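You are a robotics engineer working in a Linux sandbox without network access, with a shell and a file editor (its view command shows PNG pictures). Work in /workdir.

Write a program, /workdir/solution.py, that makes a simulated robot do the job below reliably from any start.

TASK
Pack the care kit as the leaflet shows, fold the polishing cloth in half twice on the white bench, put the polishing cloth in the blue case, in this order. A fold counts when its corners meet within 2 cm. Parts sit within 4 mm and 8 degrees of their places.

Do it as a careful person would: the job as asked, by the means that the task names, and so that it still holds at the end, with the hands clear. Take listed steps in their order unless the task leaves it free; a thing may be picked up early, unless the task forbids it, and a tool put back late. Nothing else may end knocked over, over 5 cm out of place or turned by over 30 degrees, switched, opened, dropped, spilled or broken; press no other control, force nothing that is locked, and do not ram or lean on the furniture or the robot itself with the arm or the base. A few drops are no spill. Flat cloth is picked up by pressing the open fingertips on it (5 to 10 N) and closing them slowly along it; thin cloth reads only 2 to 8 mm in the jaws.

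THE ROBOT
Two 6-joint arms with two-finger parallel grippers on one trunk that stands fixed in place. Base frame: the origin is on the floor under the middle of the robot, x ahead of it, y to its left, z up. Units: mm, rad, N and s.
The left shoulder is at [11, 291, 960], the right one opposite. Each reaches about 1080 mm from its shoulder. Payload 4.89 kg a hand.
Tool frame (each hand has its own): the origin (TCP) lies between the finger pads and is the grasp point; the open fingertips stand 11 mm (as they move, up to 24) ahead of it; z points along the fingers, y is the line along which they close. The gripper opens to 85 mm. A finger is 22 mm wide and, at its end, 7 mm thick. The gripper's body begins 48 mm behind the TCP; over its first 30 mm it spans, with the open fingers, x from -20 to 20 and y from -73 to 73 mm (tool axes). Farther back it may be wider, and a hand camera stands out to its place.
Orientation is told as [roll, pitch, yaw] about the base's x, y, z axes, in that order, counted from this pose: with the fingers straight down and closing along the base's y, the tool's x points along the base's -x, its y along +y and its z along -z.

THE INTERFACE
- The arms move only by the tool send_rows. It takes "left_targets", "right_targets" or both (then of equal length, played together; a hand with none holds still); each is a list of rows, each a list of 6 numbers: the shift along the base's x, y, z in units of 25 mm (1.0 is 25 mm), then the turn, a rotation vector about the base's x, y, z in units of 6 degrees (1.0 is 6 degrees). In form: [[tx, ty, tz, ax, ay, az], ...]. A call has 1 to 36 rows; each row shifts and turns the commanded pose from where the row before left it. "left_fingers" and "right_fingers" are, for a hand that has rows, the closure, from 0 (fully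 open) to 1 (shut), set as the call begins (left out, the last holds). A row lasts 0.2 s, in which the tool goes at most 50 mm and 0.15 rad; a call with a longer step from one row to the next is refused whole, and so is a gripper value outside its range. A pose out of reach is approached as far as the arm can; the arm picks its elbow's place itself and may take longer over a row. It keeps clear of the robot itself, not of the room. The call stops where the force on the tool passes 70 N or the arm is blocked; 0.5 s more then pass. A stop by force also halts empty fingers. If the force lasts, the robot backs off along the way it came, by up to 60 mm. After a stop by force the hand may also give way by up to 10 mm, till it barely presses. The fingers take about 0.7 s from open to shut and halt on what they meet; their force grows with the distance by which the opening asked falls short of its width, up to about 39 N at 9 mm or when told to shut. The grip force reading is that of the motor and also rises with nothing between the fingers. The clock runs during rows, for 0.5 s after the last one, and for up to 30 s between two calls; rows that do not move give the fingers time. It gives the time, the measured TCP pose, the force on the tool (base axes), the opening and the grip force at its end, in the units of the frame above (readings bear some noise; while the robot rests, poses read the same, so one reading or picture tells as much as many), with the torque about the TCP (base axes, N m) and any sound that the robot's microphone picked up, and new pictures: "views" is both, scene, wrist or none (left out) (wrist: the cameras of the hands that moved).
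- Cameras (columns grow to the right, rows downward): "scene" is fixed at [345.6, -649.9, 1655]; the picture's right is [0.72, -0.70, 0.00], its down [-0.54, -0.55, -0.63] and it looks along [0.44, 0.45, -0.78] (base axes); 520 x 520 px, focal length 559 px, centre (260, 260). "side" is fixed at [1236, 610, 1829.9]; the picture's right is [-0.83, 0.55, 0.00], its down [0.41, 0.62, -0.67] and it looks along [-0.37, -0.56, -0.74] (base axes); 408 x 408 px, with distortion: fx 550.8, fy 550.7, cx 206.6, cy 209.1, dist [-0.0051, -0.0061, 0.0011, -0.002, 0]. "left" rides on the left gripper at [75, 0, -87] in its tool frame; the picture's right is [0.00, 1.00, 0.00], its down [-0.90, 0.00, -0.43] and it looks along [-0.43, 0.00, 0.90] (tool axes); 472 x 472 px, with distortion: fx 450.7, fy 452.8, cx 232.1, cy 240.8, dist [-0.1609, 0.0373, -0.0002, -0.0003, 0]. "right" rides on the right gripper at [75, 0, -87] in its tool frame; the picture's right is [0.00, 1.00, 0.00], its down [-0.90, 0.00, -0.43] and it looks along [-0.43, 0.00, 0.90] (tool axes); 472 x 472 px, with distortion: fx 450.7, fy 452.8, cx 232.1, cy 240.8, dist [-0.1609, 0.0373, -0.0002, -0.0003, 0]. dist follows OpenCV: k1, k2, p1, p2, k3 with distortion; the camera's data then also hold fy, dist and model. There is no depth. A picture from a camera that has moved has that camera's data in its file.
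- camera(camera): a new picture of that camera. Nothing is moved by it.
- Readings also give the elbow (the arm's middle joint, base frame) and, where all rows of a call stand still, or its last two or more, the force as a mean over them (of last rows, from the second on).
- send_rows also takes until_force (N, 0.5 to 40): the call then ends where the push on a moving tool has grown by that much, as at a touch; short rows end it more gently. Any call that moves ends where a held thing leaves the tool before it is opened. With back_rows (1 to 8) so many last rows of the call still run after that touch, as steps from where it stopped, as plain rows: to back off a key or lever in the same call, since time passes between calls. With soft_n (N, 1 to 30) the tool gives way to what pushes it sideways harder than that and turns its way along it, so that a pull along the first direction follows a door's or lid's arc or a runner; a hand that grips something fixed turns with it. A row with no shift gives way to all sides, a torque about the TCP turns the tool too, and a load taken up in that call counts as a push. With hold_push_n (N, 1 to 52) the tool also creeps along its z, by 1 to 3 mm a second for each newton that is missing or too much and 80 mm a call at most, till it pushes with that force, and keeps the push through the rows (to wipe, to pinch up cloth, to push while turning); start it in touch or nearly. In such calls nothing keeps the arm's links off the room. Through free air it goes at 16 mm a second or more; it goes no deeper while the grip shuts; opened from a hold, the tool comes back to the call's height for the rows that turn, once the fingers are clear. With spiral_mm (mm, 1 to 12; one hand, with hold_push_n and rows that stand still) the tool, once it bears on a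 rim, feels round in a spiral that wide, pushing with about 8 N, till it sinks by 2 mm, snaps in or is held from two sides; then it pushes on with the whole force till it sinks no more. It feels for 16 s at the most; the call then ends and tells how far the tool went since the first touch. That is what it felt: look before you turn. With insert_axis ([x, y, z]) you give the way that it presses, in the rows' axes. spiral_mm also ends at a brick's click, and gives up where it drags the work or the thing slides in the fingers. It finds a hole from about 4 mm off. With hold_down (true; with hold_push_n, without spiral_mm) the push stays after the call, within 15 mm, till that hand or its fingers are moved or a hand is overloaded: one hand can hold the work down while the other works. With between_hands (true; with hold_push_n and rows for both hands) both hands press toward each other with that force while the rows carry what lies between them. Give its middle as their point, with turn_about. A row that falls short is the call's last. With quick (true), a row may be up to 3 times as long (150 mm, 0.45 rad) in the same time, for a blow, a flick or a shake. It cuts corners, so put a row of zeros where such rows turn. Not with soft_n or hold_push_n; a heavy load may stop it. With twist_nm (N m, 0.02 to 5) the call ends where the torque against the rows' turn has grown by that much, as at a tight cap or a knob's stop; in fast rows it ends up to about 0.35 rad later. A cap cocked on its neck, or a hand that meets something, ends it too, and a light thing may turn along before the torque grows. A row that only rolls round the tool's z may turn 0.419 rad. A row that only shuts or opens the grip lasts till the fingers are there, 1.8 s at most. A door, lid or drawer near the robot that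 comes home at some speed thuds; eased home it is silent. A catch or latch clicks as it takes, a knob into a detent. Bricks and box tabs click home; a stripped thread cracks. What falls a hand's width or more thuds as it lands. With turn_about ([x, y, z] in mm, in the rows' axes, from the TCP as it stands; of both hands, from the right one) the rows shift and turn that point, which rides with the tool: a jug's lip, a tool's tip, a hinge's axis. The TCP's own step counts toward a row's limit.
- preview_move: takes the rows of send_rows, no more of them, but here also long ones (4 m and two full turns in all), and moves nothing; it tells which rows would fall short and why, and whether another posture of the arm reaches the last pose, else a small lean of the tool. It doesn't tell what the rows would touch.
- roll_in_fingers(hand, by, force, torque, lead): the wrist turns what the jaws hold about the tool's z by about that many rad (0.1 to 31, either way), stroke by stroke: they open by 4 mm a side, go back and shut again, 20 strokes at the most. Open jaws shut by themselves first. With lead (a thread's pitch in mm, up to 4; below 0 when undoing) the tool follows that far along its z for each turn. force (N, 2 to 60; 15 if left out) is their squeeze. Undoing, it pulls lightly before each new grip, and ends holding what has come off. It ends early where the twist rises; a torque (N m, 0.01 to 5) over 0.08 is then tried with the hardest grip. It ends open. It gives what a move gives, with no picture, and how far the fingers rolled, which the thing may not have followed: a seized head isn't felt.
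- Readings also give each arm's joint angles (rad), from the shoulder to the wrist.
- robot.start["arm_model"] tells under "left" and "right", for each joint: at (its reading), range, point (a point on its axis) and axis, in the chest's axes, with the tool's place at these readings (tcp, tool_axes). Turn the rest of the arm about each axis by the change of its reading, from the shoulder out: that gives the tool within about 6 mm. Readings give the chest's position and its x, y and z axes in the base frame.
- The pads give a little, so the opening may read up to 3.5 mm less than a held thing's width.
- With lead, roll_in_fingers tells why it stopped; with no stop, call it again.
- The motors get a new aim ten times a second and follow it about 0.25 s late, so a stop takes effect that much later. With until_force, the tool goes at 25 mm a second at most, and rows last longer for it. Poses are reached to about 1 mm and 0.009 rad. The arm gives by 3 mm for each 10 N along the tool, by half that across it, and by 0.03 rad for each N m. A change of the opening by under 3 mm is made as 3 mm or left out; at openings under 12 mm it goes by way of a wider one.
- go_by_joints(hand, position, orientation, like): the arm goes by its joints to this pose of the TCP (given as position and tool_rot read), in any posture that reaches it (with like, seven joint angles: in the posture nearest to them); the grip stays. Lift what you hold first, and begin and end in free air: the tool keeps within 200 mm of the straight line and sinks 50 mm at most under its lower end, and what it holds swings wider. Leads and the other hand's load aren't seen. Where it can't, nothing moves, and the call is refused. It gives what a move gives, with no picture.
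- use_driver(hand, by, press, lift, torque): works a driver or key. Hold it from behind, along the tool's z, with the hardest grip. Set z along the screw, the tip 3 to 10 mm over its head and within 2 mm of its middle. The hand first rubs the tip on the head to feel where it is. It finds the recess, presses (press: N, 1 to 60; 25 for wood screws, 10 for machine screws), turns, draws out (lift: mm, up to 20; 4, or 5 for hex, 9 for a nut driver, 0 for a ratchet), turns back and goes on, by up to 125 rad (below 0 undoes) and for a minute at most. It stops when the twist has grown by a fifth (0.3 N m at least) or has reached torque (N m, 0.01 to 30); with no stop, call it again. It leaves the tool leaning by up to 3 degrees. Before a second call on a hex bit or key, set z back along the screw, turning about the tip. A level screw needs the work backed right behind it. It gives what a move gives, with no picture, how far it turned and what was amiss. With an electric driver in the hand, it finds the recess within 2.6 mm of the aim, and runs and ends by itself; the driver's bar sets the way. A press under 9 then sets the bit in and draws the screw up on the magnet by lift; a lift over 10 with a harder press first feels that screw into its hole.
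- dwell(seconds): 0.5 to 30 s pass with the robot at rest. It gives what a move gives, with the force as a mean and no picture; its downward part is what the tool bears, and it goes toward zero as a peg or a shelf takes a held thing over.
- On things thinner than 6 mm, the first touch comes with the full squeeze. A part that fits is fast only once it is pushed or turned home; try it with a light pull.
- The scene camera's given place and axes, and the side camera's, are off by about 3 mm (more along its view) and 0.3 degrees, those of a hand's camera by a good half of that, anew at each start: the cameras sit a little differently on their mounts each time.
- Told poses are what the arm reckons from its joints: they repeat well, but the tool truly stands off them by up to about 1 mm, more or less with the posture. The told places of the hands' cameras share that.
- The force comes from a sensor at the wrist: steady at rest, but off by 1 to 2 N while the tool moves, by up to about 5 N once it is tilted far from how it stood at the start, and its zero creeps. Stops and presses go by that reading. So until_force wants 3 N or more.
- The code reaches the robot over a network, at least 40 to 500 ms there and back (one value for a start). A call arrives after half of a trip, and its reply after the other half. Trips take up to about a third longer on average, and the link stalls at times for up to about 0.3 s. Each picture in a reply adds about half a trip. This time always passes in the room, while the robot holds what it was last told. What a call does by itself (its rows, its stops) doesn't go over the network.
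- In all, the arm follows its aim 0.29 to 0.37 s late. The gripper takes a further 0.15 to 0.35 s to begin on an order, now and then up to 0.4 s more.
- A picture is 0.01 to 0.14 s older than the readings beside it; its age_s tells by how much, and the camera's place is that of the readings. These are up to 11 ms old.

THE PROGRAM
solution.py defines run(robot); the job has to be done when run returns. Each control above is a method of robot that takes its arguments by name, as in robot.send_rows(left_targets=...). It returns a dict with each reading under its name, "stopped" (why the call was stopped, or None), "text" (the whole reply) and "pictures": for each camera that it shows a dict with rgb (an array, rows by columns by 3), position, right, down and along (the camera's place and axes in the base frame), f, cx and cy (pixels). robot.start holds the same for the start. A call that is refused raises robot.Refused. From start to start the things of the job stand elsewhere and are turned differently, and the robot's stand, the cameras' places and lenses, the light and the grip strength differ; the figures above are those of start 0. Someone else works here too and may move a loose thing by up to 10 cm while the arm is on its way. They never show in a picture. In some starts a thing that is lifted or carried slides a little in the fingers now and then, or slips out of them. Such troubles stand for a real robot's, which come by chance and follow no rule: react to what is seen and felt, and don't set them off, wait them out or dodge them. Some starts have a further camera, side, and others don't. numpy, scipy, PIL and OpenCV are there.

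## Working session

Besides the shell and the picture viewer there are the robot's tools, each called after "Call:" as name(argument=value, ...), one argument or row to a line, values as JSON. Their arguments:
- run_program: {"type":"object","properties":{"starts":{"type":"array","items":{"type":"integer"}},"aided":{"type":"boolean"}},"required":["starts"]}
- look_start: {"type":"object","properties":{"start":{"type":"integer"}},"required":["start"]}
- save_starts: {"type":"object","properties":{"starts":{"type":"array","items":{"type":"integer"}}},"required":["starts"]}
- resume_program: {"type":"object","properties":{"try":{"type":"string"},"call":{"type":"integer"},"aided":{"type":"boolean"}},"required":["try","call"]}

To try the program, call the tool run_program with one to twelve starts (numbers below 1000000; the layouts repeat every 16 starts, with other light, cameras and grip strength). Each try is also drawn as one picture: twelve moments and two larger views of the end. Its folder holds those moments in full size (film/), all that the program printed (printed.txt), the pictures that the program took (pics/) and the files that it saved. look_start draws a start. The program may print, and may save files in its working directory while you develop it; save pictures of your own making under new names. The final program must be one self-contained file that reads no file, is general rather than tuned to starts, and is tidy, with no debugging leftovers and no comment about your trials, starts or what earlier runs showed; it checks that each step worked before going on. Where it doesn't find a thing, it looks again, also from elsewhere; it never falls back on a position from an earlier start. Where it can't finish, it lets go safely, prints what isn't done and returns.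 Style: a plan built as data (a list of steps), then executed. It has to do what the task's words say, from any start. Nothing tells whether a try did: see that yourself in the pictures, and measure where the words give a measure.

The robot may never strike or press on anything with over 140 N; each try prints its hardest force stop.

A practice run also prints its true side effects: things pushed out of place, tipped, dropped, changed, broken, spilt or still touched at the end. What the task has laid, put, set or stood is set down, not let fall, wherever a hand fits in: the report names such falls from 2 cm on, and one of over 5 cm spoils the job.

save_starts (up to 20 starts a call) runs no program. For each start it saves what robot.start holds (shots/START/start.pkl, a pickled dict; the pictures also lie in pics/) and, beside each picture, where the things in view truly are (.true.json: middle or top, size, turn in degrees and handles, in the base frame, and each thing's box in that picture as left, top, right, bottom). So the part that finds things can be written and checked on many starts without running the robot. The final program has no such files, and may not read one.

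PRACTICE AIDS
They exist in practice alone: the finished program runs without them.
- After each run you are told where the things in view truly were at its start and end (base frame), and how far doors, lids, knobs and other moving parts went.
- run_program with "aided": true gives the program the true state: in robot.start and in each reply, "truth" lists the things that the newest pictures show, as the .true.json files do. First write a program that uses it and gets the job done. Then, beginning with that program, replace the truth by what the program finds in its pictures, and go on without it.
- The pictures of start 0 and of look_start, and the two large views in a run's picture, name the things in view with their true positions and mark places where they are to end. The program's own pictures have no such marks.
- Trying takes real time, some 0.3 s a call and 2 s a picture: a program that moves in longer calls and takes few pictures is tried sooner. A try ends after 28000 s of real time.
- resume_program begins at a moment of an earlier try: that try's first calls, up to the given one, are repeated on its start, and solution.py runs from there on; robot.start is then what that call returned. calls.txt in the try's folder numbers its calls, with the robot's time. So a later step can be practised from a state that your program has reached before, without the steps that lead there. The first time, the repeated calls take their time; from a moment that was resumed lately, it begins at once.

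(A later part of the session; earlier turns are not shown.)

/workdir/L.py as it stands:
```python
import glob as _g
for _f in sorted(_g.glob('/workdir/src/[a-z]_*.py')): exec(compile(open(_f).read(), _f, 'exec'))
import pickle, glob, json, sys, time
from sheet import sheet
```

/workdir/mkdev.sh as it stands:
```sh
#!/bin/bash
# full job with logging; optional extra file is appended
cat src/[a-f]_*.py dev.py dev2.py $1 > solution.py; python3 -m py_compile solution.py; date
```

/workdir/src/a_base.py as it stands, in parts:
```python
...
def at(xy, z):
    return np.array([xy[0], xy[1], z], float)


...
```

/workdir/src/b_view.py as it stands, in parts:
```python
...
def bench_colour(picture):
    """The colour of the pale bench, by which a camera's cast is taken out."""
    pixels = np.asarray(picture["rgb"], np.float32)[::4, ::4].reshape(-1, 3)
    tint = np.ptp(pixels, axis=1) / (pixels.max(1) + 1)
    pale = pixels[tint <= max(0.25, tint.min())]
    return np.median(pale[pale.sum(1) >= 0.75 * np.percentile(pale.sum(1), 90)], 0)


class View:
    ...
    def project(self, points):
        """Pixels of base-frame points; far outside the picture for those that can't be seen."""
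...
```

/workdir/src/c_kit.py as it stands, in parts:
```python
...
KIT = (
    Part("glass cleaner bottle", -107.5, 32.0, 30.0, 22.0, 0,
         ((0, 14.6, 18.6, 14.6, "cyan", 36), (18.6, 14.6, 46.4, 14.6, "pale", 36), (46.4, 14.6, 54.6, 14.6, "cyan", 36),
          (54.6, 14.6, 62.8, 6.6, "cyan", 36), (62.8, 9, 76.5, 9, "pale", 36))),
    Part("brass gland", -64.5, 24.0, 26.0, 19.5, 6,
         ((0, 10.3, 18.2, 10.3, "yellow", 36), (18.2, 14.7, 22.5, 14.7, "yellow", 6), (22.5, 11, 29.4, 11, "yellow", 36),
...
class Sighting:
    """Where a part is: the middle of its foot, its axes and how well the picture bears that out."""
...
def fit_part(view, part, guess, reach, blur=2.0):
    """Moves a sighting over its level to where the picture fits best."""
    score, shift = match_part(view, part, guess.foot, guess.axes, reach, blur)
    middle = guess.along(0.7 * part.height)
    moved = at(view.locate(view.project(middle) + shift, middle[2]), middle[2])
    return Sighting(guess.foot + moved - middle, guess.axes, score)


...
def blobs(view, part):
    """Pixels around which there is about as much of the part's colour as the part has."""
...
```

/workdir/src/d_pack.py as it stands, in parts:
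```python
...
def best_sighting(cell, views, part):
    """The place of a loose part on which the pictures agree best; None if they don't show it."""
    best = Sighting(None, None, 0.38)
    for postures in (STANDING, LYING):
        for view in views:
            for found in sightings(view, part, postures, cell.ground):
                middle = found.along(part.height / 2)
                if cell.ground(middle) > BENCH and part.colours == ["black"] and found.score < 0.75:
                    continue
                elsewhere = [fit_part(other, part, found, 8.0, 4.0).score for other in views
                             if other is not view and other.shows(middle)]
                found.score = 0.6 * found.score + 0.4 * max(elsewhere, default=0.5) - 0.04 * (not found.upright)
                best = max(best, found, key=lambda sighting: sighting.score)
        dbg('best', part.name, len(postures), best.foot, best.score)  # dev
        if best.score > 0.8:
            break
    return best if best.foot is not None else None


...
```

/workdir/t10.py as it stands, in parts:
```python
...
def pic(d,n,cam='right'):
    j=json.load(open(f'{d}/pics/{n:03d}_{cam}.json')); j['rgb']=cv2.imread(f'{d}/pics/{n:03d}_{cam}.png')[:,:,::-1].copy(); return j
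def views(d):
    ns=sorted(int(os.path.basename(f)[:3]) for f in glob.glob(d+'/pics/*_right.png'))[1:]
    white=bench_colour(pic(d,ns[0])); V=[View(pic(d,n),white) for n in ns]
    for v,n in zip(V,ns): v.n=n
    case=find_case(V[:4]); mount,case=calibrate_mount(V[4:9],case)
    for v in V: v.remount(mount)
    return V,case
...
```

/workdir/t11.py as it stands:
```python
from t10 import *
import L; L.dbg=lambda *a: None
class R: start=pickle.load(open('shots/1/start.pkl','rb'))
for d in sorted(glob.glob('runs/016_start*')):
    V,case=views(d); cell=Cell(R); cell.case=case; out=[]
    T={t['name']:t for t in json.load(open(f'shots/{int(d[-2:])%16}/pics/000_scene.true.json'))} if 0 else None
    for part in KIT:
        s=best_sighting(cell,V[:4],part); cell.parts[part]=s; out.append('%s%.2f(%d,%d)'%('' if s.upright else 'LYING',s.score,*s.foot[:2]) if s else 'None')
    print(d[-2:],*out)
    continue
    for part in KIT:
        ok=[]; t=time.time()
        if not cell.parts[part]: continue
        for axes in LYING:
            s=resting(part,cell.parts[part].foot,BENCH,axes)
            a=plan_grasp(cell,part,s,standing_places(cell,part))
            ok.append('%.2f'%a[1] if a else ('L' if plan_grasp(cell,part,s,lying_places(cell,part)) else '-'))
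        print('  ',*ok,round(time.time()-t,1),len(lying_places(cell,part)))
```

```bash
cd /workdir && grep drying runs/016_start26/log.txt; cat > t12.py <<'EOF'
from t10 import *
d='runs/016_start26'; V,case=views(d)
xy=[float(x) for x in re.findall(r'drying capsule \[([-\d.]+), ([-\d.]+)',open(d+'/log.txt').read())[0]]
part=KIT[4]; ims=[]
for v in V[:4]:
    f=fit_part(v,part,Sighting(at(xy,740),np.eye(3)),4,4); print(f.score, len(blobs(v,part)), v.project(at(xy,760)), [b for b in blobs(v,part)][:3])
    ims.append(np.uint8(np.clip(v.rgb*190,0,255))[::-1,::-1])
cv2.imwrite('v/a.png',np.hstack(ims)[:,:,::-1])
EOF
python3 t12.py
```

```text
drying capsule [579.14, -108.86, 740.0] 0.74 [0.26, 0.0, 44.0]
0.0 0 [498.61 254.05] []
0.6311354041099548 1 [247.78 269.25] [array([247, 257])]
0.0 0 [231.16  27.76] []
0.0 0 [533.89  38.97] []
```

View /workdir/v/a.png

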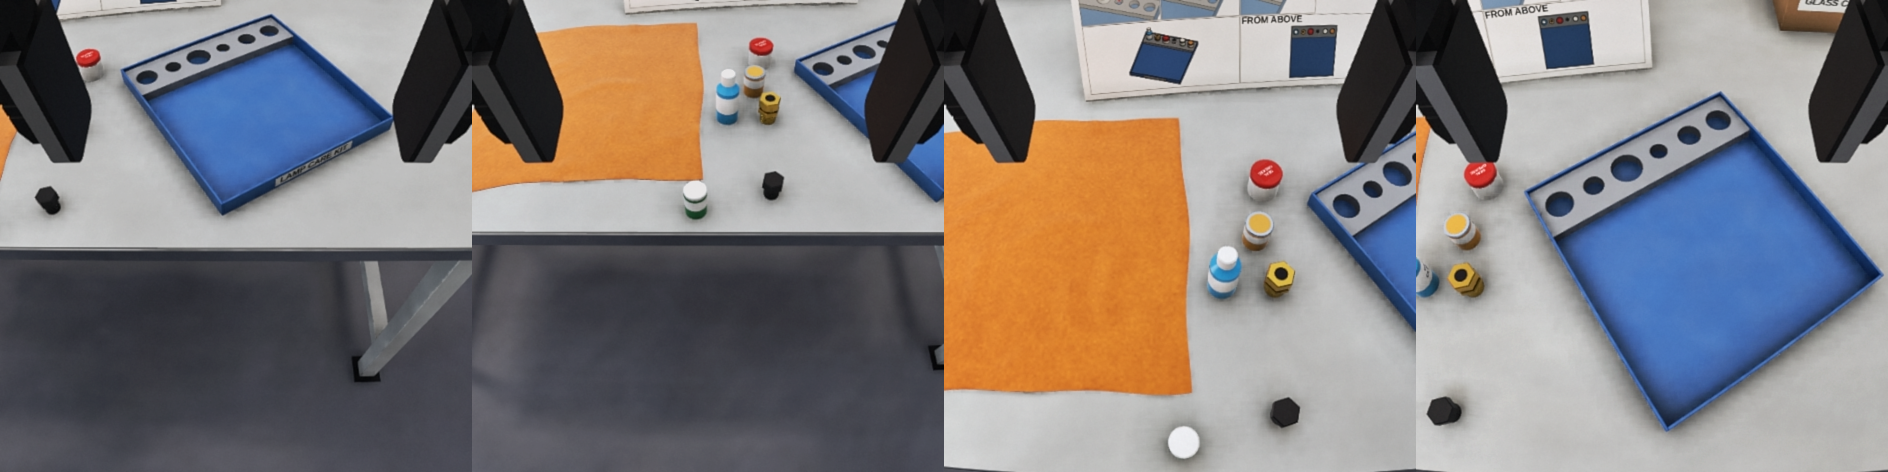

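```bash
cd /workdir && python3 - <<'EOF'
p='/workdir/src/d_pack.py'; s=open(p).read()
s=s.replace("0.4 * max(elsewhere, default=0.5) - 0.04","0.4 * max(0.3, *elsewhere or [0.5]) - 0.04")
s=s.replace("best = Sighting(None, None, 0.38)","best = Sighting(None, None, 0.42)")
open(p,'w').write(s)
EOF
python3 t11.py | tail -4; ./mkdev.sh
```

```text
24 0.87(965,-80) 0.70(816,-161) 0.90(897,-150) 0.87(610,-173) 0.57(615,-107) 0.86(714,-121)
25 0.84(1016,-276) 0.67(649,-57) 0.86(920,-195) 0.73(659,-157) 0.63(704,-209) 0.79(809,-184)
26 0.88(736,-147) 0.69(733,-203) 0.91(856,-200) 0.79(604,-199) 0.50(581,-108) 0.84(790,-186)
28 0.87(924,-197) 0.65(664,-150) 0.90(937,-132) 0.71(603,-107) 0.66(745,-157) 0.85(817,-174)
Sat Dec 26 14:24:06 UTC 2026
```

Call:
run_program(
  starts=[35,47,37,46,41,45,33,40,43,38],
  aided=true,
)

```text
start 35: the program ran to its end; ended at 454 s after 252 calls; force stops 0; side effects: none; picture: runs/034_start35/film.png
truly, at the start (base frame, mm): care case middle [620.0, -248.0, 752.0], turned -96.0 degrees; glass cleaner bottle middle [788.0, -36.0, 778.0], turned -177.0 degrees; brass gland middle [409.0, -29.0, 759.0], turned 172.0 degrees; grease tub middle [500.0, -20.0, 758.0], turned -145.0 degrees; stopping plug middle [607.0, -20.0, 754.0], turned -3.0 degrees; drying capsule middle [714.0, 9.0, 761.0], turned 92.0 degrees; touch-up paint pot middle [683.0, -54.0, 758.0], turned -74.0 degrees; polishing cloth middle [621.0, 279.0, 741.0], its own corners [[446.0, 458.0, 741.0], [446.0, 115.0, 741.0], [787.0, 107.0, 741.0], [788.0, 451.0, 741.0]], 100% lying open; white bench top [757.0, 100.0, 740.0], turned -90.0 degrees; blue case top [590.0, -244.0, 744.0], turned -96.0 degrees
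truly, at the end (base frame, mm): care case middle [620.0, -248.0, 752.0], turned -96.0 degrees; glass cleaner bottle middle [743.0, -153.0, 782.0], turned 177.0 degrees; brass gland middle [738.0, -197.0, 763.0], turned -156.0 degrees; grease tub middle [734.0, -239.0, 762.0], turned -94.0 degrees; stopping plug middle [730.0, -281.0, 758.0], turned 84.0 degrees; drying capsule middle [724.0, -324.0, 765.0], turned 55.0 degrees; touch-up paint pot middle [720.0, -367.0, 762.0], turned -159.0 degrees; polishing cloth middle [593.0, -236.0, 749.0], its own corners [[689.0, -163.0, 745.0], [684.0, -166.0, 751.0], [679.0, -157.0, 749.0], [675.0, -161.0, 747.0]], 27% lying open; white bench top [757.0, 100.0, 740.0], turned -90.0 degrees; blue case top [590.0, -244.0, 744.0], turned -96.0 degrees
The kit is packed, and the folded cloth is in the case.

start 47: the program ran to its end; ended at 344 s after 221 calls; force stops 0; side effects: none; picture: runs/034_start47/film.png
truly, at the start (base frame, mm): care case middle [654.0, -444.0, 752.0], turned 87.0 degrees; glass cleaner bottle middle [676.0, -207.0, 778.0], turned -46.0 degrees; brass gland middle [416.0, -237.0, 759.0], turned -67.0 degrees; grease tub middle [556.0, -254.0, 758.0], turned -23.0 degrees; stopping plug middle [490.0, -138.0, 754.0], turned -103.0 degrees; drying capsule middle [468.0, -261.0, 761.0], turned -65.0 degrees; touch-up paint pot middle [451.0, -45.0, 758.0], turned 17.0 degrees; polishing cloth middle [652.0, 76.0, 741.0], its own corners [[460.0, 236.0, 741.0], [494.0, -105.0, 741.0], [835.0, -78.0, 741.0], [801.0, 264.0, 741.0]], 100% lying open; white bench top [757.0, -50.0, 740.0], turned -90.0 degrees; blue case top [685.0, -446.0, 744.0], turned 87.0 degrees
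truly, at the end (base frame, mm): care case middle [654.0, -444.0, 752.0], turned 87.0 degrees; glass cleaner bottle middle [537.0, -545.0, 782.0], turned -78.0 degrees; brass gland middle [538.0, -502.0, 763.0], turned -93.0 degrees; grease tub middle [541.0, -461.0, 762.0], turned 90.0 degrees; stopping plug middle [543.0, -417.0, 758.0], turned 87.0 degrees; drying capsule middle [546.0, -374.0, 765.0], turned -67.0 degrees; touch-up paint pot middle [548.0, -330.0, 762.0], turned -16.0 degrees; polishing cloth middle [652.0, 76.0, 741.0], its own corners [[460.0, 236.0, 741.0], [494.0, -105.0, 741.0], [835.0, -78.0, 741.0], [801.0, 264.0, 741.0]], 100% lying open; white bench top [757.0, -50.0, 740.0], turned -90.0 degrees; blue case top [685.0, -446.0, 744.0], turned 87.0 degrees
Could not check the packed kit: the glass cleaner bottle was not found.
Not done: check the packed kit; find the edge of the bench; fold the cloth in half; fold the cloth in half again; put the cloth in the case

start 37: the program ran to its end; ended at 491 s after 246 calls; force stops 0; side effects: none; picture: runs/034_start37/film.png
truly, at the start (base frame, mm): care case middle [730.0, -358.0, 752.0], turned 28.0 degrees; glass cleaner bottle middle [884.0, -10.0, 778.0], turned -70.0 degrees; brass gland middle [593.0, -16.0, 759.0], turned 21.0 degrees; grease tub middle [903.0, -93.0, 758.0], turned 141.0 degrees; stopping plug middle [598.0, -73.0, 754.0], turned -85.0 degrees; drying capsule middle [718.0, -105.0, 761.0], turned -62.0 degrees; touch-up paint pot middle [793.0, -41.0, 758.0], turned -95.0 degrees; polishing cloth middle [728.0, 262.0, 741.0], its own corners [[524.0, 407.0, 741.0], [585.0, 69.0, 741.0], [922.0, 122.0, 741.0], [862.0, 460.0,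 741.0]], 100% lying open; white bench top [857.0, 100.0, 740.0], turned -90.0 degrees; blue case top [745.0, -385.0, 744.0], turned 28.0 degrees
truly, at the end (base frame, mm): care case middle [730.0, -358.0, 752.0], turned 28.0 degrees; glass cleaner bottle middle [583.0, -308.0, 782.0], turned -88.0 degrees; brass gland middle [620.0, -289.0, 763.0], turned 28.0 degrees; grease tub middle [659.0, -269.0, 762.0], turned 28.0 degrees; stopping plug middle [698.0, -249.0, 758.0], turned -92.0 degrees; drying capsule middle [735.0, -228.0, 765.0], turned -139.0 degrees; touch-up paint pot middle [773.0, -209.0, 762.0], turned -98.0 degrees; polishing cloth middle [728.0, 262.0, 741.0], its own corners [[524.0, 407.0, 741.0], [585.0, 69.0, 741.0], [922.0, 122.0, 741.0], [862.0, 460.0, 741.0]], 100% lying open; white bench top [857.0, 100.0, 740.0], turned -90.0 degrees; blue case top [745.0, -385.0, 744.0], turned 28.0 degrees
Could not check the packed kit: the glass cleaner bottle was not found.
Not done: check the packed kit; find the edge of the bench; fold the cloth in half; fold the cloth in half again; put the cloth in the case

start 46: the program ran to its end; ended at 470 s after 236 calls; force stops 0; side effects: none; picture: runs/034_start46/film.png
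truly, at the start (base frame, mm): care case middle [728.0, -372.0, 752.0], turned -16.0 degrees; glass cleaner bottle middle [675.0, -127.0, 778.0], turned 46.0 degrees; brass gland middle [524.0, -80.0, 759.0], turned 76.0 degrees; grease tub middle [621.0, -41.0, 758.0], turned -175.0 degrees; stopping plug middle [549.0, 19.0, 754.0], turned -9.0 degrees; drying capsule middle [913.0, -37.0, 761.0], turned -76.0 degrees; touch-up paint pot middle [861.0, -130.0, 758.0], turned -104.0 degrees; polishing cloth middle [749.0, 163.0, 741.0], its own corners [[564.0, 331.0, 741.0], [584.0, -11.0, 741.0], [925.0, 1.0, 741.0], [905.0, 344.0, 741.0]], 100% lying open; white bench top [857.0, 50.0, 740.0], turned -90.0 degrees; blue case top [719.0, -402.0, 744.0], turned -16.0 degrees
truly, at the end (base frame, mm): care case middle [728.0, -372.0, 752.0], turned -16.0 degrees; glass cleaner bottle middle [656.0, -235.0, 782.0], turned 30.0 degrees; brass gland middle [697.0, -247.0, 763.0], turned -16.0 degrees; grease tub middle [739.0, -259.0, 762.0], turned -16.0 degrees; stopping plug middle [779.0, -271.0, 758.0], turned -16.0 degrees; drying capsule middle [821.0, -284.0, 765.0], turned -63.0 degrees; touch-up paint pot middle [862.0, -295.0, 762.0], turned -121.0 degrees; polishing cloth middle [712.0, -401.0, 749.0], its own corners [[660.0, -295.0, 745.0], [663.0, -297.0, 751.0], [652.0, -299.0, 749.0], [658.0, -302.0, 747.0]], 27% lying open; white bench top [857.0, 50.0, 740.0], turned -90.0 degrees; blue case top [719.0, -402.0, 744.0], turned -16.0 degrees
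The kit is packed, and the folded cloth is in the case.

start 41: the program ran to its end; ended at 517 s after 236 calls; force stops 0; side effects: none; picture: runs/034_start41/film.png
truly, at the start (base frame, mm): care case middle [794.0, -437.0, 752.0], turned -25.0 degrees; glass cleaner bottle middle [1016.0, -274.0, 778.0], turned 44.0 degrees; brass gland middle [648.0, -57.0, 759.0], turned -170.0 degrees; grease tub middle [921.0, -194.0, 758.0], turned 11.0 degrees; stopping plug middle [660.0, -155.0, 754.0], turned -44.0 degrees; drying capsule middle [702.0, -207.0, 761.0], turned 147.0 degrees; touch-up paint pot middle [810.0, -182.0, 758.0], turned -132.0 degrees; polishing cloth middle [831.0, 104.0, 741.0], its own corners [[658.0, 285.0, 741.0], [660.0, -56.0, 751.0], [995.0, -70.0, 741.0], [1000.0, 274.0, 741.0]], 100% lying open; white bench top [957.0, -50.0, 740.0], turned -90.0 degrees; blue case top [781.0, -466.0, 744.0], turned -25.0 degrees
truly, at the end (base frame, mm): care case middle [794.0, -437.0, 752.0], turned -25.0 degrees; glass cleaner bottle middle [742.0, -291.0, 782.0], turned 48.0 degrees; brass gland middle [782.0, -309.0, 763.0], turned 155.0 degrees; grease tub middle [822.0, -327.0, 762.0], turned -24.0 degrees; stopping plug middle [860.0, -345.0, 758.0], turned -25.0 degrees; drying capsule middle [900.0, -363.0, 765.0], turned -133.0 degrees; touch-up paint pot middle [939.0, -382.0, 762.0], turned -157.0 degrees; polishing cloth middle [778.0, -468.0, 750.0], its own corners [[738.0, -355.0, 745.0], [745.0, -359.0, 752.0], [730.0, -361.0, 746.0], [744.0, -361.0, 747.0]], 27% lying open; white bench top [957.0, -50.0, 740.0], turned -90.0 degrees; blue case top [781.0, -466.0, 744.0], turned -25.0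 degrees
The kit is packed, and the folded cloth is in the case.

start 45: the program ran to its end; ended at 466 s after 235 calls; force stops 0; side effects: none; picture: runs/034_start45/film.png
truly, at the start (base frame, mm): care case middle [845.0, -394.0, 752.0], turned 13.0 degrees; glass cleaner bottle middle [1003.0, -133.0, 778.0], turned -73.0 degrees; brass gland middle [712.0, -182.0, 759.0], turned 64.0 degrees; grease tub middle [887.0, -150.0, 758.0], turned -94.0 degrees; stopping plug middle [640.0, -299.0, 754.0], turned 34.0 degrees; drying capsule middle [619.0, -121.0, 761.0], turned 158.0 degrees; touch-up paint pot middle [774.0, -173.0, 758.0], turned 161.0 degrees; polishing cloth middle [833.0, 112.0, 741.0], its own corners [[646.0, 279.0, 741.0], [670.0, -64.0, 741.0], [1011.0, -47.0, 741.0], [987.0, 295.0, 741.0]], 100% lying open; white bench top [957.0, -50.0, 740.0], turned -90.0 degrees; blue case top [852.0, -424.0, 744.0], turned 13.0 degrees
truly, at the end (base frame, mm): care case middle [845.0, -394.0, 752.0], turned 13.0 degrees; glass cleaner bottle middle [715.0, -310.0, 782.0], turned -89.0 degrees; brass gland middle [757.0, -299.0, 763.0], turned 13.0 degrees; grease tub middle [799.0, -290.0, 762.0], turned 13.0 degrees; stopping plug middle [842.0, -280.0, 758.0], turned 73.0 degrees; drying capsule middle [883.0, -271.0, 765.0], turned 67.0 degrees; touch-up paint pot middle [925.0, -261.0, 762.0], turned 144.0 degrees; polishing cloth middle [853.0, -432.0, 750.0], its own corners [[752.0, -368.0, 745.0], [762.0, -363.0, 751.0], [749.0, -374.0, 746.0], [760.0, -368.0, 747.0]], 27% lying open; white bench top [957.0, -50.0, 740.0], turned -90.0 degrees; blue case top [852.0, -424.0, 744.0], turned 13.0 degrees
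The kit is packed, and the folded cloth is in the case.

start 33: the program ran to its end; ended at 449 s after 256 calls; force stops 0; side effects: none; picture: runs/034_start33/film.png
truly, at the start (base frame, mm): care case middle [697.0, -424.0, 752.0], turned -22.0 degrees; glass cleaner bottle middle [867.0, -116.0, 778.0], turned -82.0 degrees; brass gland middle [492.0, -12.0, 759.0], turned 122.0 degrees; grease tub middle [801.0, -184.0, 758.0], turned -148.0 degrees; stopping plug middle [649.0, -151.0, 754.0], turned -33.0 degrees; drying capsule middle [492.0, -87.0, 761.0], turned 12.0 degrees; touch-up paint pot middle [497.0, -166.0, 758.0], turned 34.0 degrees; polishing cloth middle [690.0, 109.0, 741.0], its own corners [[504.0, 276.0, 741.0], [526.0, -67.0, 741.0], [867.0, -51.0, 741.0], [845.0, 292.0, 741.0]], 100% lying open; white bench top [807.0, 0.0, 740.0], turned -90.0 degrees; blue case top [685.0, -453.0, 744.0], turned -22.0 degrees
truly, at the end (base frame, mm): care case middle [697.0, -424.0, 752.0], turned -22.0 degrees; glass cleaner bottle middle [639.0, -281.0, 782.0], turned -104.0 degrees; brass gland middle [679.0, -297.0, 763.0], turned 97.0 degrees; grease tub middle [719.0, -312.0, 762.0], turned -22.0 degrees; stopping plug middle [759.0, -329.0, 758.0], turned -22.0 degrees; drying capsule middle [798.0, -345.0, 765.0], turned 51.0 degrees; touch-up paint pot middle [838.0, -360.0, 762.0], turned 12.0 degrees; polishing cloth middle [677.0, -450.0, 749.0], its own corners [[632.0, -340.0, 745.0], [636.0, -342.0, 751.0], [626.0, -345.0, 748.0], [629.0, -347.0, 747.0]], 26% lying open; white bench top [807.0, 0.0, 740.0], turned -90.0 degrees; blue case top [685.0, -453.0, 744.0], turned -22.0 degrees
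The kit is packed, and the folded cloth is in the case.

start 40: the program ran to its end; ended at 536 s after 264 calls; force stops 0; side effects: none; picture: runs/034_start40/film.png
truly, at the start (base frame, mm): care case middle [772.0, -370.0, 752.0], turned 0.0 degrees; glass cleaner bottle middle [964.0, -80.0, 778.0], turned -56.0 degrees; brass gland middle [816.0, -162.0, 759.0], turned 47.0 degrees; grease tub middle [898.0, -150.0, 758.0], turned -17.0 degrees; stopping plug middle [611.0, -173.0, 754.0], turned -170.0 degrees; drying capsule middle [614.0, -108.0, 761.0], turned -95.0 degrees; touch-up paint pot middle [714.0, -121.0, 758.0], turned -138.0 degrees; polishing cloth middle [777.0, 184.0, 741.0], its own corners [[628.0, 385.0, 741.0], [581.0, 45.0, 741.0], [918.0, -8.0, 741.0], [965.0, 332.0, 741.0]], 100% lying open; white bench top [907.0, 0.0, 740.0], turned -90.0 degrees; blue case top [772.0, -401.0, 744.0], turned 0.0 degrees
truly, at the end (base frame, mm): care case middle [772.0, -370.0, 752.0], turned 0.0 degrees; glass cleaner bottle middle [664.0, -257.0, 782.0], turned -73.0 degrees; brass gland middle [707.0, -258.0, 763.0], turned 60.0 degrees; grease tub middle [751.0, -258.0, 762.0], turned 0.0 degrees; stopping plug middle [794.0, -258.0, 758.0], turned -120.0 degrees; drying capsule middle [837.0, -259.0, 765.0], turned 9.0 degrees; touch-up paint pot middle [880.0, -258.0, 762.0], turned -138.0 degrees; polishing cloth middle [765.0, -401.0, 749.0], its own corners [[686.0, -312.0, 745.0], [689.0, -314.0, 751.0], [680.0, -320.0, 749.0], [687.0, -321.0, 747.0]], 26% lying open; white bench top [907.0, 0.0, 740.0], turned -90.0 degrees; blue case top [772.0, -401.0, 744.0], turned 0.0 degrees
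The kit is packed, and the folded cloth is in the case.

start 43: the program ran to its end; ended at 501 s after 236 calls; force stops 0; side effects: none; picture: runs/034_start43/film.png
truly, at the start (base frame, mm): care case middle [761.0, -412.0, 752.0], turned -90.0 degrees; glass cleaner bottle middle [949.0, -192.0, 778.0], turned -88.0 degrees; brass gland middle [595.0, -151.0, 759.0], turned -86.0 degrees; grease tub middle [855.0, -144.0, 758.0], turned 33.0 degrees; stopping plug middle [793.0, -196.0, 754.0], turned 3.0 degrees; drying capsule middle [746.0, -155.0, 761.0], turned 84.0 degrees; touch-up paint pot middle [600.0, -55.0, 758.0], turned -109.0 degrees; polishing cloth middle [790.0, 59.0, 741.0], its own corners [[604.0, 226.0, 741.0], [626.0, -117.0, 741.0], [967.0, -101.0, 741.0], [945.0, 242.0, 741.0]], 100% lying open; white bench top [907.0, -50.0, 740.0], turned -90.0 degrees; blue case top [730.0, -411.0, 744.0], turned -90.0 degrees
truly, at the end (base frame, mm): care case middle [761.0, -412.0, 752.0], turned -90.0 degrees; glass cleaner bottle middle [872.0, -305.0, 782.0], turned -43.0 degrees; brass gland middle [873.0, -348.0, 763.0], turned -150.0 degrees; grease tub middle [872.0, -390.0, 762.0], turned -90.0 degrees; stopping plug middle [873.0, -433.0, 758.0], turned -31.0 degrees; drying capsule middle [873.0, -477.0, 765.0], turned 69.0 degrees; touch-up paint pot middle [872.0, -519.0, 762.0], turned -124.0 degrees; polishing cloth middle [728.0, -403.0, 749.0], its own corners [[817.0, -321.0, 745.0], [813.0, -329.0, 751.0], [807.0, -318.0, 749.0], [808.0, -321.0, 747.0]], 27% lying open; white bench top [907.0, -50.0, 740.0], turned -90.0 degrees; blue case top [730.0, -411.0, 744.0], turned -90.0 degrees
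The kit is packed, and the folded cloth is in the case.

start 38: the program ran to its end; ended at 419 s after 235 calls; force stops 0; side effects: none; picture: runs/034_start38/film.png
truly, at the start (base frame, mm): care case middle [740.0, -456.0, 752.0], turned -23.0 degrees; glass cleaner bottle middle [768.0, -183.0, 778.0], turned 35.0 degrees; brass gland middle [574.0, -163.0, 759.0], turned -7.0 degrees; grease tub middle [964.0, -234.0, 758.0], turned 131.0 degrees; stopping plug middle [858.0, -147.0, 754.0], turned -122.0 degrees; drying capsule middle [864.0, -227.0, 761.0], turned -180.0 degrees; touch-up paint pot middle [685.0, -150.0, 758.0], turned -164.0 degrees; polishing cloth middle [777.0, 79.0, 741.0], its own corners [[591.0, 247.0, 741.0], [612.0, -96.0, 741.0], [953.0, -82.0, 741.0], [933.0, 261.0, 741.0]], 100% lying open; white bench top [907.0, -50.0, 740.0], turned -90.0 degrees; blue case top [728.0, -485.0, 744.0], turned -23.0 degrees
truly, at the end (base frame, mm): care case middle [740.0, -456.0, 752.0], turned -23.0 degrees; glass cleaner bottle middle [685.0, -311.0, 782.0], turned 12.0 degrees; brass gland middle [724.0, -329.0, 763.0], turned -24.0 degrees; grease tub middle [764.0, -344.0, 762.0], turned -22.0 degrees; stopping plug middle [803.0, -361.0, 758.0], turned -142.0 degrees; drying capsule middle [843.0, -379.0, 765.0], turned -113.0 degrees; touch-up paint pot middle [882.0, -395.0, 762.0], turned 174.0 degrees; polishing cloth middle [724.0, -483.0, 749.0], its own corners [[685.0, -371.0, 745.0], [689.0, -373.0, 751.0], [676.0, -376.0, 748.0], [685.0, -377.0, 747.0]], 27% lying open; white bench top [907.0, -50.0, 740.0], turned -90.0 degrees; blue case top [728.0, -485.0, 744.0], turned -23.0 degrees
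The kit is packed, and the folded cloth is in the case.
```

```bash
cd /workdir && python3 - <<'EOF'
import glob,re
for d in sorted(glob.glob('runs/034_*')):
    L=open(d+'/log.txt').read().split('\n')
    print('==',d[-2:])
    print('  seated',' '.join('%s/%s/%s'%(l.split()[4],'%.1f'%max(abs(float(x)) for x in re.findall(r'-?\d+\.\d+',l)[:2]),l.split()[5][:5]) for l in L if l.startswith('seated')))
    for l in L:
        if re.match('follow|edge|floor|in case|FOLD2|CASE|free|lean|outward|start|lay|faces|gather|touch|carry|spiral|LOST',l): print('  ',l[:150] if not l.startswith(('FOLD2','CASE')) else l.split()[0]+' '+l[l.index('d01'):],end=';')
    print()
EOF
```

```text
== 33
  seated 0.78/0.5/0.00 0.71/1.0/-1.18 0.80/0.8/-0.30 0.72/1.4/0.24 0.81/1.1/0.00 0.97/0.3/0.00 0.75/0.2/0.00 0.62/0.3/-0.43 0.82/1.2/-0.30 0.67/1.9/-2.44 0.88/0.5/0.00 0.93/0.2/0.00
   touch-up paint pot [497.5 -166.4 740.0] 0.90 [0.26 0.00 47.5] turned_seats;   follow [[-0.09 -1.94] 0.01];   edge [451.5 0.00] -0.00 [[450.8 0.00] 1.18];   start [235.6 110.8 1.64 157.0] 143.7;   gather 2.00 2.00;   lay [211.0 225 0.04 155.0 184] 80.6;   lean 0.72;   faces 2.30 2.30;   outward 0.00;   free 279 {left:[-19.0 176.5] right:[-17.0 4.46]};   follow [[-0.05 -2.04] 0.01];   FOLD2 d01 10 d23 4 d03 10 d12 10 ALL 10 open 0.26 top 771;   lean 0.80;   faces 4.00;   floor 1027 5;   CASE d01 7 d23 4 d03 8 d12 11 ALL 11 open 0.26 top 772;   in case [-94.3 -118.7] [79.6 55.4];
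== 35
  seated 0.72/0.8/0.00 0.81/0.3/0.64 0.73/0.8/2.42 0.83/0.8/0.27 0.83/0.4/0.00 0.95/0.5/0.00 0.72/0.5/0.00 0.57/0.4/0.28 0.80/0.6/2.42 0.62/0.5/-2.01 0.74/0.8/0.00 0.85/0.5/0.00
   touch-up paint pot [683.6 -53.7 740.0] 0.85 [0.26 0.00 47.5] turned_seats;   follow [[-1.57 -1.45] 0.01];   edge [399.1 0.00] -0.00 [[399.5 -0.00] 0.17];   start [217.8 282.0 1.57 157.0] 105.0;   gather 2.70 2.40;   lay [211.0 225 0.04 155.0 184] 126.2;   lean 0.64;   faces 2.40 2.40;   outward 0.00;   free 279 {left:[-21.0 171.5] right:[-15.0 -0.51]};   follow [[-1.59 -1.19] 0.01];   FOLD2 d01 10 d23 6 d03 11 d12 9 ALL 11 open 0.27 top 769;   lean 0.80;   faces 3.90;   floor 998 8;   CASE d01 8 d23 6 d03 14 d12 10 ALL 14 open 0.27 top 770;   in case [-96.3 -115.8] [78.2 60.5];
== 37
  seated 0.76/0.5/0.00 0.74/0.7/0.04 0.80/0.6/-0.71 0.76/0.8/0.04 0.83/0.7/0.00 0.89/0.3/0.00 0.00/17.5/0.00 0.00/17.6/0.00 0.00/15.3/0.00
   spiral 0.30;   touch-up paint pot [792.6 -41.9 740.0] 0.86 [0.26 0.00 47.5] turned_seats;   follow [[31.8 -59.0] 3.13];
== 38
  seated 0.74/0.0/0.00 0.73/1.0/-0.53 0.80/0.9/0.03 0.67/0.3/0.18 0.81/0.3/0.00 0.97/0.1/0.00 0.71/0.5/0.00 0.62/0.6/-0.26 0.83/0.6/1.03 0.50/0.8/-0.59 0.89/0.8/0.00 0.95/0.5/0.00
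   touch-up paint pot [685.5 -150.0 740.0] 0.91 [0.26 0.00 47.5] turned_seats;   follow [[1.42 -3.77] -0.02];   edge [549.1 0.00] 0.00 [[549.7 0.00] -0.62];   start [224.0 83.3 1.62 157.0] 84.3;   gather 3.00 1.90;   lay [196.0 250 0.04 155.0 184] 12.1;   lean 0.80;   faces 2.20 3.00;   outward 0.00;   free 279 {left:[-14.0 210.5] right:[-16.0 38.5]};   follow [[0.92 -3.58] -0.02];   FOLD2 d01 10 d23 10 d03 9 d12 14 ALL 14 open 0.27 top 770;   lean 0.80;   faces 4.10;   floor 1043 4;   CASE d01 7 d23 9 d03 6 d12 14 ALL 14 open 0.27 top 772;   in case [-96.6 -118.5] [86.0 57.3];
== 40
  seated 0.80/0.7/0.00 0.74/0.4/0.17 0.81/0.3/0.09 0.72/0.2/-0.03 0.79/0.6/0.00 0.98/0.1/0.00 0.69/1.5/0.00 0.64/1.0/0.56 0.83/0.3/0.09 0.61/0.5/-2.59 0.87/0.3/0.00 0.93/0.4/0.00
   LOST stopped in row 2 (right hand): the held thing left the tool; the commanded pose is now the measured one;   touch-up paint pot [714.8 -120.7 740.0] 0.91 [0.26 0.00 47.5] turned_seats;   follow [[-2.17 -3.30] 0.00];   edge [549.2 0.00] 0.00 [[549.7 0.00] 1.42];   start [224.1 187.0 1.43 157.0] 59.7;   gather 2.30 2.90;   lay [196.0 250 0.04 155.0 184] 12.4;   lean 0.80;   faces 2.30 2.90;   outward 0.00;   free 279 {left:[-16.0 206.5] right:[-17.0 35.5]};   follow [[-2.13 -3.30] 0.00];   FOLD2 d01 11 d23 7 d03 11 d12 11 ALL 12 open 0.27 top 769;   lean 0.80;   faces 4.10;   floor 1028 9;   CASE d01 7 d23 7 d03 9 d12 11 ALL 11 open 0.26 top 771;   in case [-97.9 -117.9] [82.9 56.9];
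== 41
  seated 0.74/1.4/0.00 0.74/0.5/-0.33 0.81/0.6/-0.03 0.77/0.3/-0.14 0.81/0.7/0.00 0.97/0.7/0.00 0.69/1.5/0.00 0.62/0.8/0.65 0.82/0.9/-1.03 0.66/0.8/-2.18 0.88/0.9/0.00 0.94/0.6/0.00
   touch-up paint pot [810.2 -182.4 740.0] 0.90 [0.26 0.00 47.5] turned_seats;   follow [[-0.91 -2.09] 0.02];   edge [598.1 0.00] -0.00 [[599.1 -0.00] -1.42];   start [227.2 107.3 1.56 157.0] 36.9;   gather 2.70 1.90;   lay [151.0 275 0.04 155.0 184] 2.91;   lean 0.80;   faces 2.30 2.70;   outward 0.20;   free 279 {left:[-18.0 231.5] right:[-14.0 59.5]};   follow [[-0.68 -2.13] 0.02];   FOLD2 d01 10 d23 17 d03 9 d12 18 ALL 18 open 0.26 top 774;   lean 0.80;   faces 3.40;   floor 1037 9;   CASE d01 11 d23 14 d03 9 d12 16 ALL 16 open 0.27 top 774;   in case [-91.0 -120.9] [85.1 55.1];
== 43
  seated 0.81/1.1/0.00 0.66/1.1/-0.11 0.80/0.4/-0.70 0.79/0.2/0.06 0.80/0.6/0.00 0.97/0.3/0.00 0.69/0.8/0.00 0.61/0.7/0.33 0.85/0.6/-0.70 0.72/0.3/-2.81 0.86/1.3/0.00 0.96/0.2/0.00
   touch-up paint pot [599.6 -56.0 740.0] 0.89 [0.26 0.00 47.5] turned_seats;   follow [[-1.98 -1.27] -0.05];   edge [549.3 0.00] -0.00 [[549.7 -0.00] -1.08];   start [235.3 62.2 1.63 157.0] 81.3;   gather 3.20 4.30;   lay [196.0 275 0.04 155.0 184] 17.5;   lean 0.80;   faces 2.90 3.20;   outward 0.00;   free 279 {left:[-18.0 228.5] right:[-17.0 56.5]};   follow [[-1.12 -2.46] 0.01];   FOLD2 d01 12 d23 5 d03 9 d12 12 ALL 12 open 0.27 top 766;   lean 0.80;   faces 4.30;   floor 1037 9;   CASE d01 11 d23 4 d03 9 d12 13 ALL 13 open 0.27 top 768;   in case [-98.6 -119.7] [80.7 54.4];
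== 45
  seated 0.73/0.5/0.00 0.75/0.3/0.31 0.80/0.3/-0.15 0.77/0.7/0.16 0.83/0.9/0.00 0.96/1.1/0.00 0.70/0.9/0.00 0.69/0.3/0.23 0.78/0.3/-0.15 0.72/0.4/2.13 0.87/1.9/0.00 0.92/1.2/0.00
   touch-up paint pot [774.2 -173.4 740.0] 0.90 [0.26 0.00 47.5] turned_seats;   follow [[1.37 0.13] 0.03];   edge [598.1 0.00] 0.00 [[599.6 0.01] 1.52];   start [228.4 114.4 1.64 157.0] 21.2;   gather 2.70 4.80;   lay [151.0 275 0.04 155.0 184] 2.94;   lean 0.80;   faces 2.70 2.70;   outward 0.20;   free 279 {left:[-18.0 229.5] right:[-14.0 56.5]};   follow [[15.6 -65.3] 3.12];   FOLD2 d01 12 d23 13 d03 9 d12 18 ALL 18 open 0.27 top 764;   lean 0.80;   faces 3.70;   floor 1011 7;   CASE d01 13 d23 13 d03 8 d12 18 ALL 18 open 0.27 top 768;   in case [-85.1 -117.9] [92.4 60.0];
== 46
  seated 0.69/0.4/0.00 0.66/0.5/-0.42 0.73/0.2/-0.51 0.78/0.3/0.18 0.80/0.2/0.00 0.96/0.4/0.00 0.66/0.1/0.00 0.64/0.3/0.22 0.77/1.4/-1.51 0.69/1.2/-2.59 0.88/0.6/0.00 0.92/0.7/0.00
   touch-up paint pot [860.1 -129.8 740.0] 0.89 [0.26 0.00 47.5] turned_seats;   follow [[-0.65 -3.84] 0.03];   edge [498.5 0.00] -0.00 [[499.1 -0.00] -0.86];   start [244.6 166.0 1.62 157.0] 70.9;   gather 2.50 2.10;   lay [211.0 225 0.04 155.0 184] 36.9;   lean 0.80;   faces 2.50 2.50;   outward 0.00;   free 279 {left:[-17.0 176.5] right:[-15.0 3.52]};   follow [[-0.33 -3.62] 0.03];   FOLD2 d01 12 d23 8 d03 9 d12 12 ALL 12 open 0.27 top 770;   lean 0.80;   faces 4.00;   floor 1038 10;   CASE d01 7 d23 7 d03 8 d12 11 ALL 11 open 0.27 top 772;   in case [-99.0 -119.9] [82.4 54.8];
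== 47
  seated 0.77/0.8/0.00 0.83/0.8/-0.00 0.81/0.9/2.83 0.80/0.4/0.17 0.82/0.6/0.00 0.97/0.1/0.00 0.00/15.5/0.00 0.00/14.0/0.00 0.00/18.3/0.00
   touch-up paint pot [449.8 -44.3 740.0] 0.91 [0.52 0.00 47.5] turned_seats;   follow [[67.4 -3.38] 3.14];
```

```bash
cd /workdir && cat > t12.py <<'EOF'
from t10 import *
ims=[]
for d in ('runs/034_start47','runs/034_start37'):
    ns=sorted(int(os.path.basename(f)[:3]) for f in glob.glob(d+'/pics/*_right.png'))
    print(ns[-30:])
    L=open(d+'/log.txt').read().split('\n'); i=[k for k,l in enumerate(L) if l.startswith('follow')][0]; print('\n'.join(L[i:i+8]))
    white=bench_colour(pic(d,ns[1]))
    # find the follow picture: first high picture after the packing
    k=[i for i,n in enumerate(ns) if i>35 and pic(d,n)['position'][2]>1150][0]
    ims+=[pic(d,n)['rgb'][::-1,::-1] for n in ns[k:k+4]]
cv2.imwrite('v/a.png',np.vstack([np.hstack(ims[:4]),np.hstack(ims[4:])])[:,:,::-1])
EOF
python3 t12.py
```

```text
[193, 195, 197, 200, 202, 204, 206, 209, 211, 213, 215, 218, 220, 222, 224, 226, 229, 231, 233, 235, 237, 240, 242, 244, 246, 248, 251, 253, 255, 257]
follow [[67.4 -3.38] 3.14]
seated [-15.5 -12.0 0.00] 0.00 0.00
seated [-11.7 -14.0 0.00] 0.00 0.00
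seated [-18.3 -1.37 0.00] 0.00 0.00
close glass cleaner bottle [862.8 -325.1 744.0] True 0.00
best glass cleaner bottle 1 None 0.42
best glass cleaner bottle 12 None 0.42
best glass cleaner bottle 1 [528.2 -540.3 760.0] 0.58
[224, 226, 228, 231, 233, 235, 237, 239, 242, 244, 246, 248, 250, 253, 255, 257, 259, 261, 264, 266, 268, 270, 272, 274, 277, 279, 281, 283, 285, 287]
follow [[31.8 -59.0] 3.13]
seated [-17.5 7.28 0.00] 0.00 0.00
seated [-17.6 3.07 0.00] 0.00 0.00
seated [-10.5 15.3 0.00] 0.00 0.00
close glass cleaner bottle [874.2 -493.0 744.0] True 0.00
best glass cleaner bottle 1 None 0.42
best glass cleaner bottle 12 None 0.42
best glass cleaner bottle 1 [582.7 -312.5 760.0] 0.68
```

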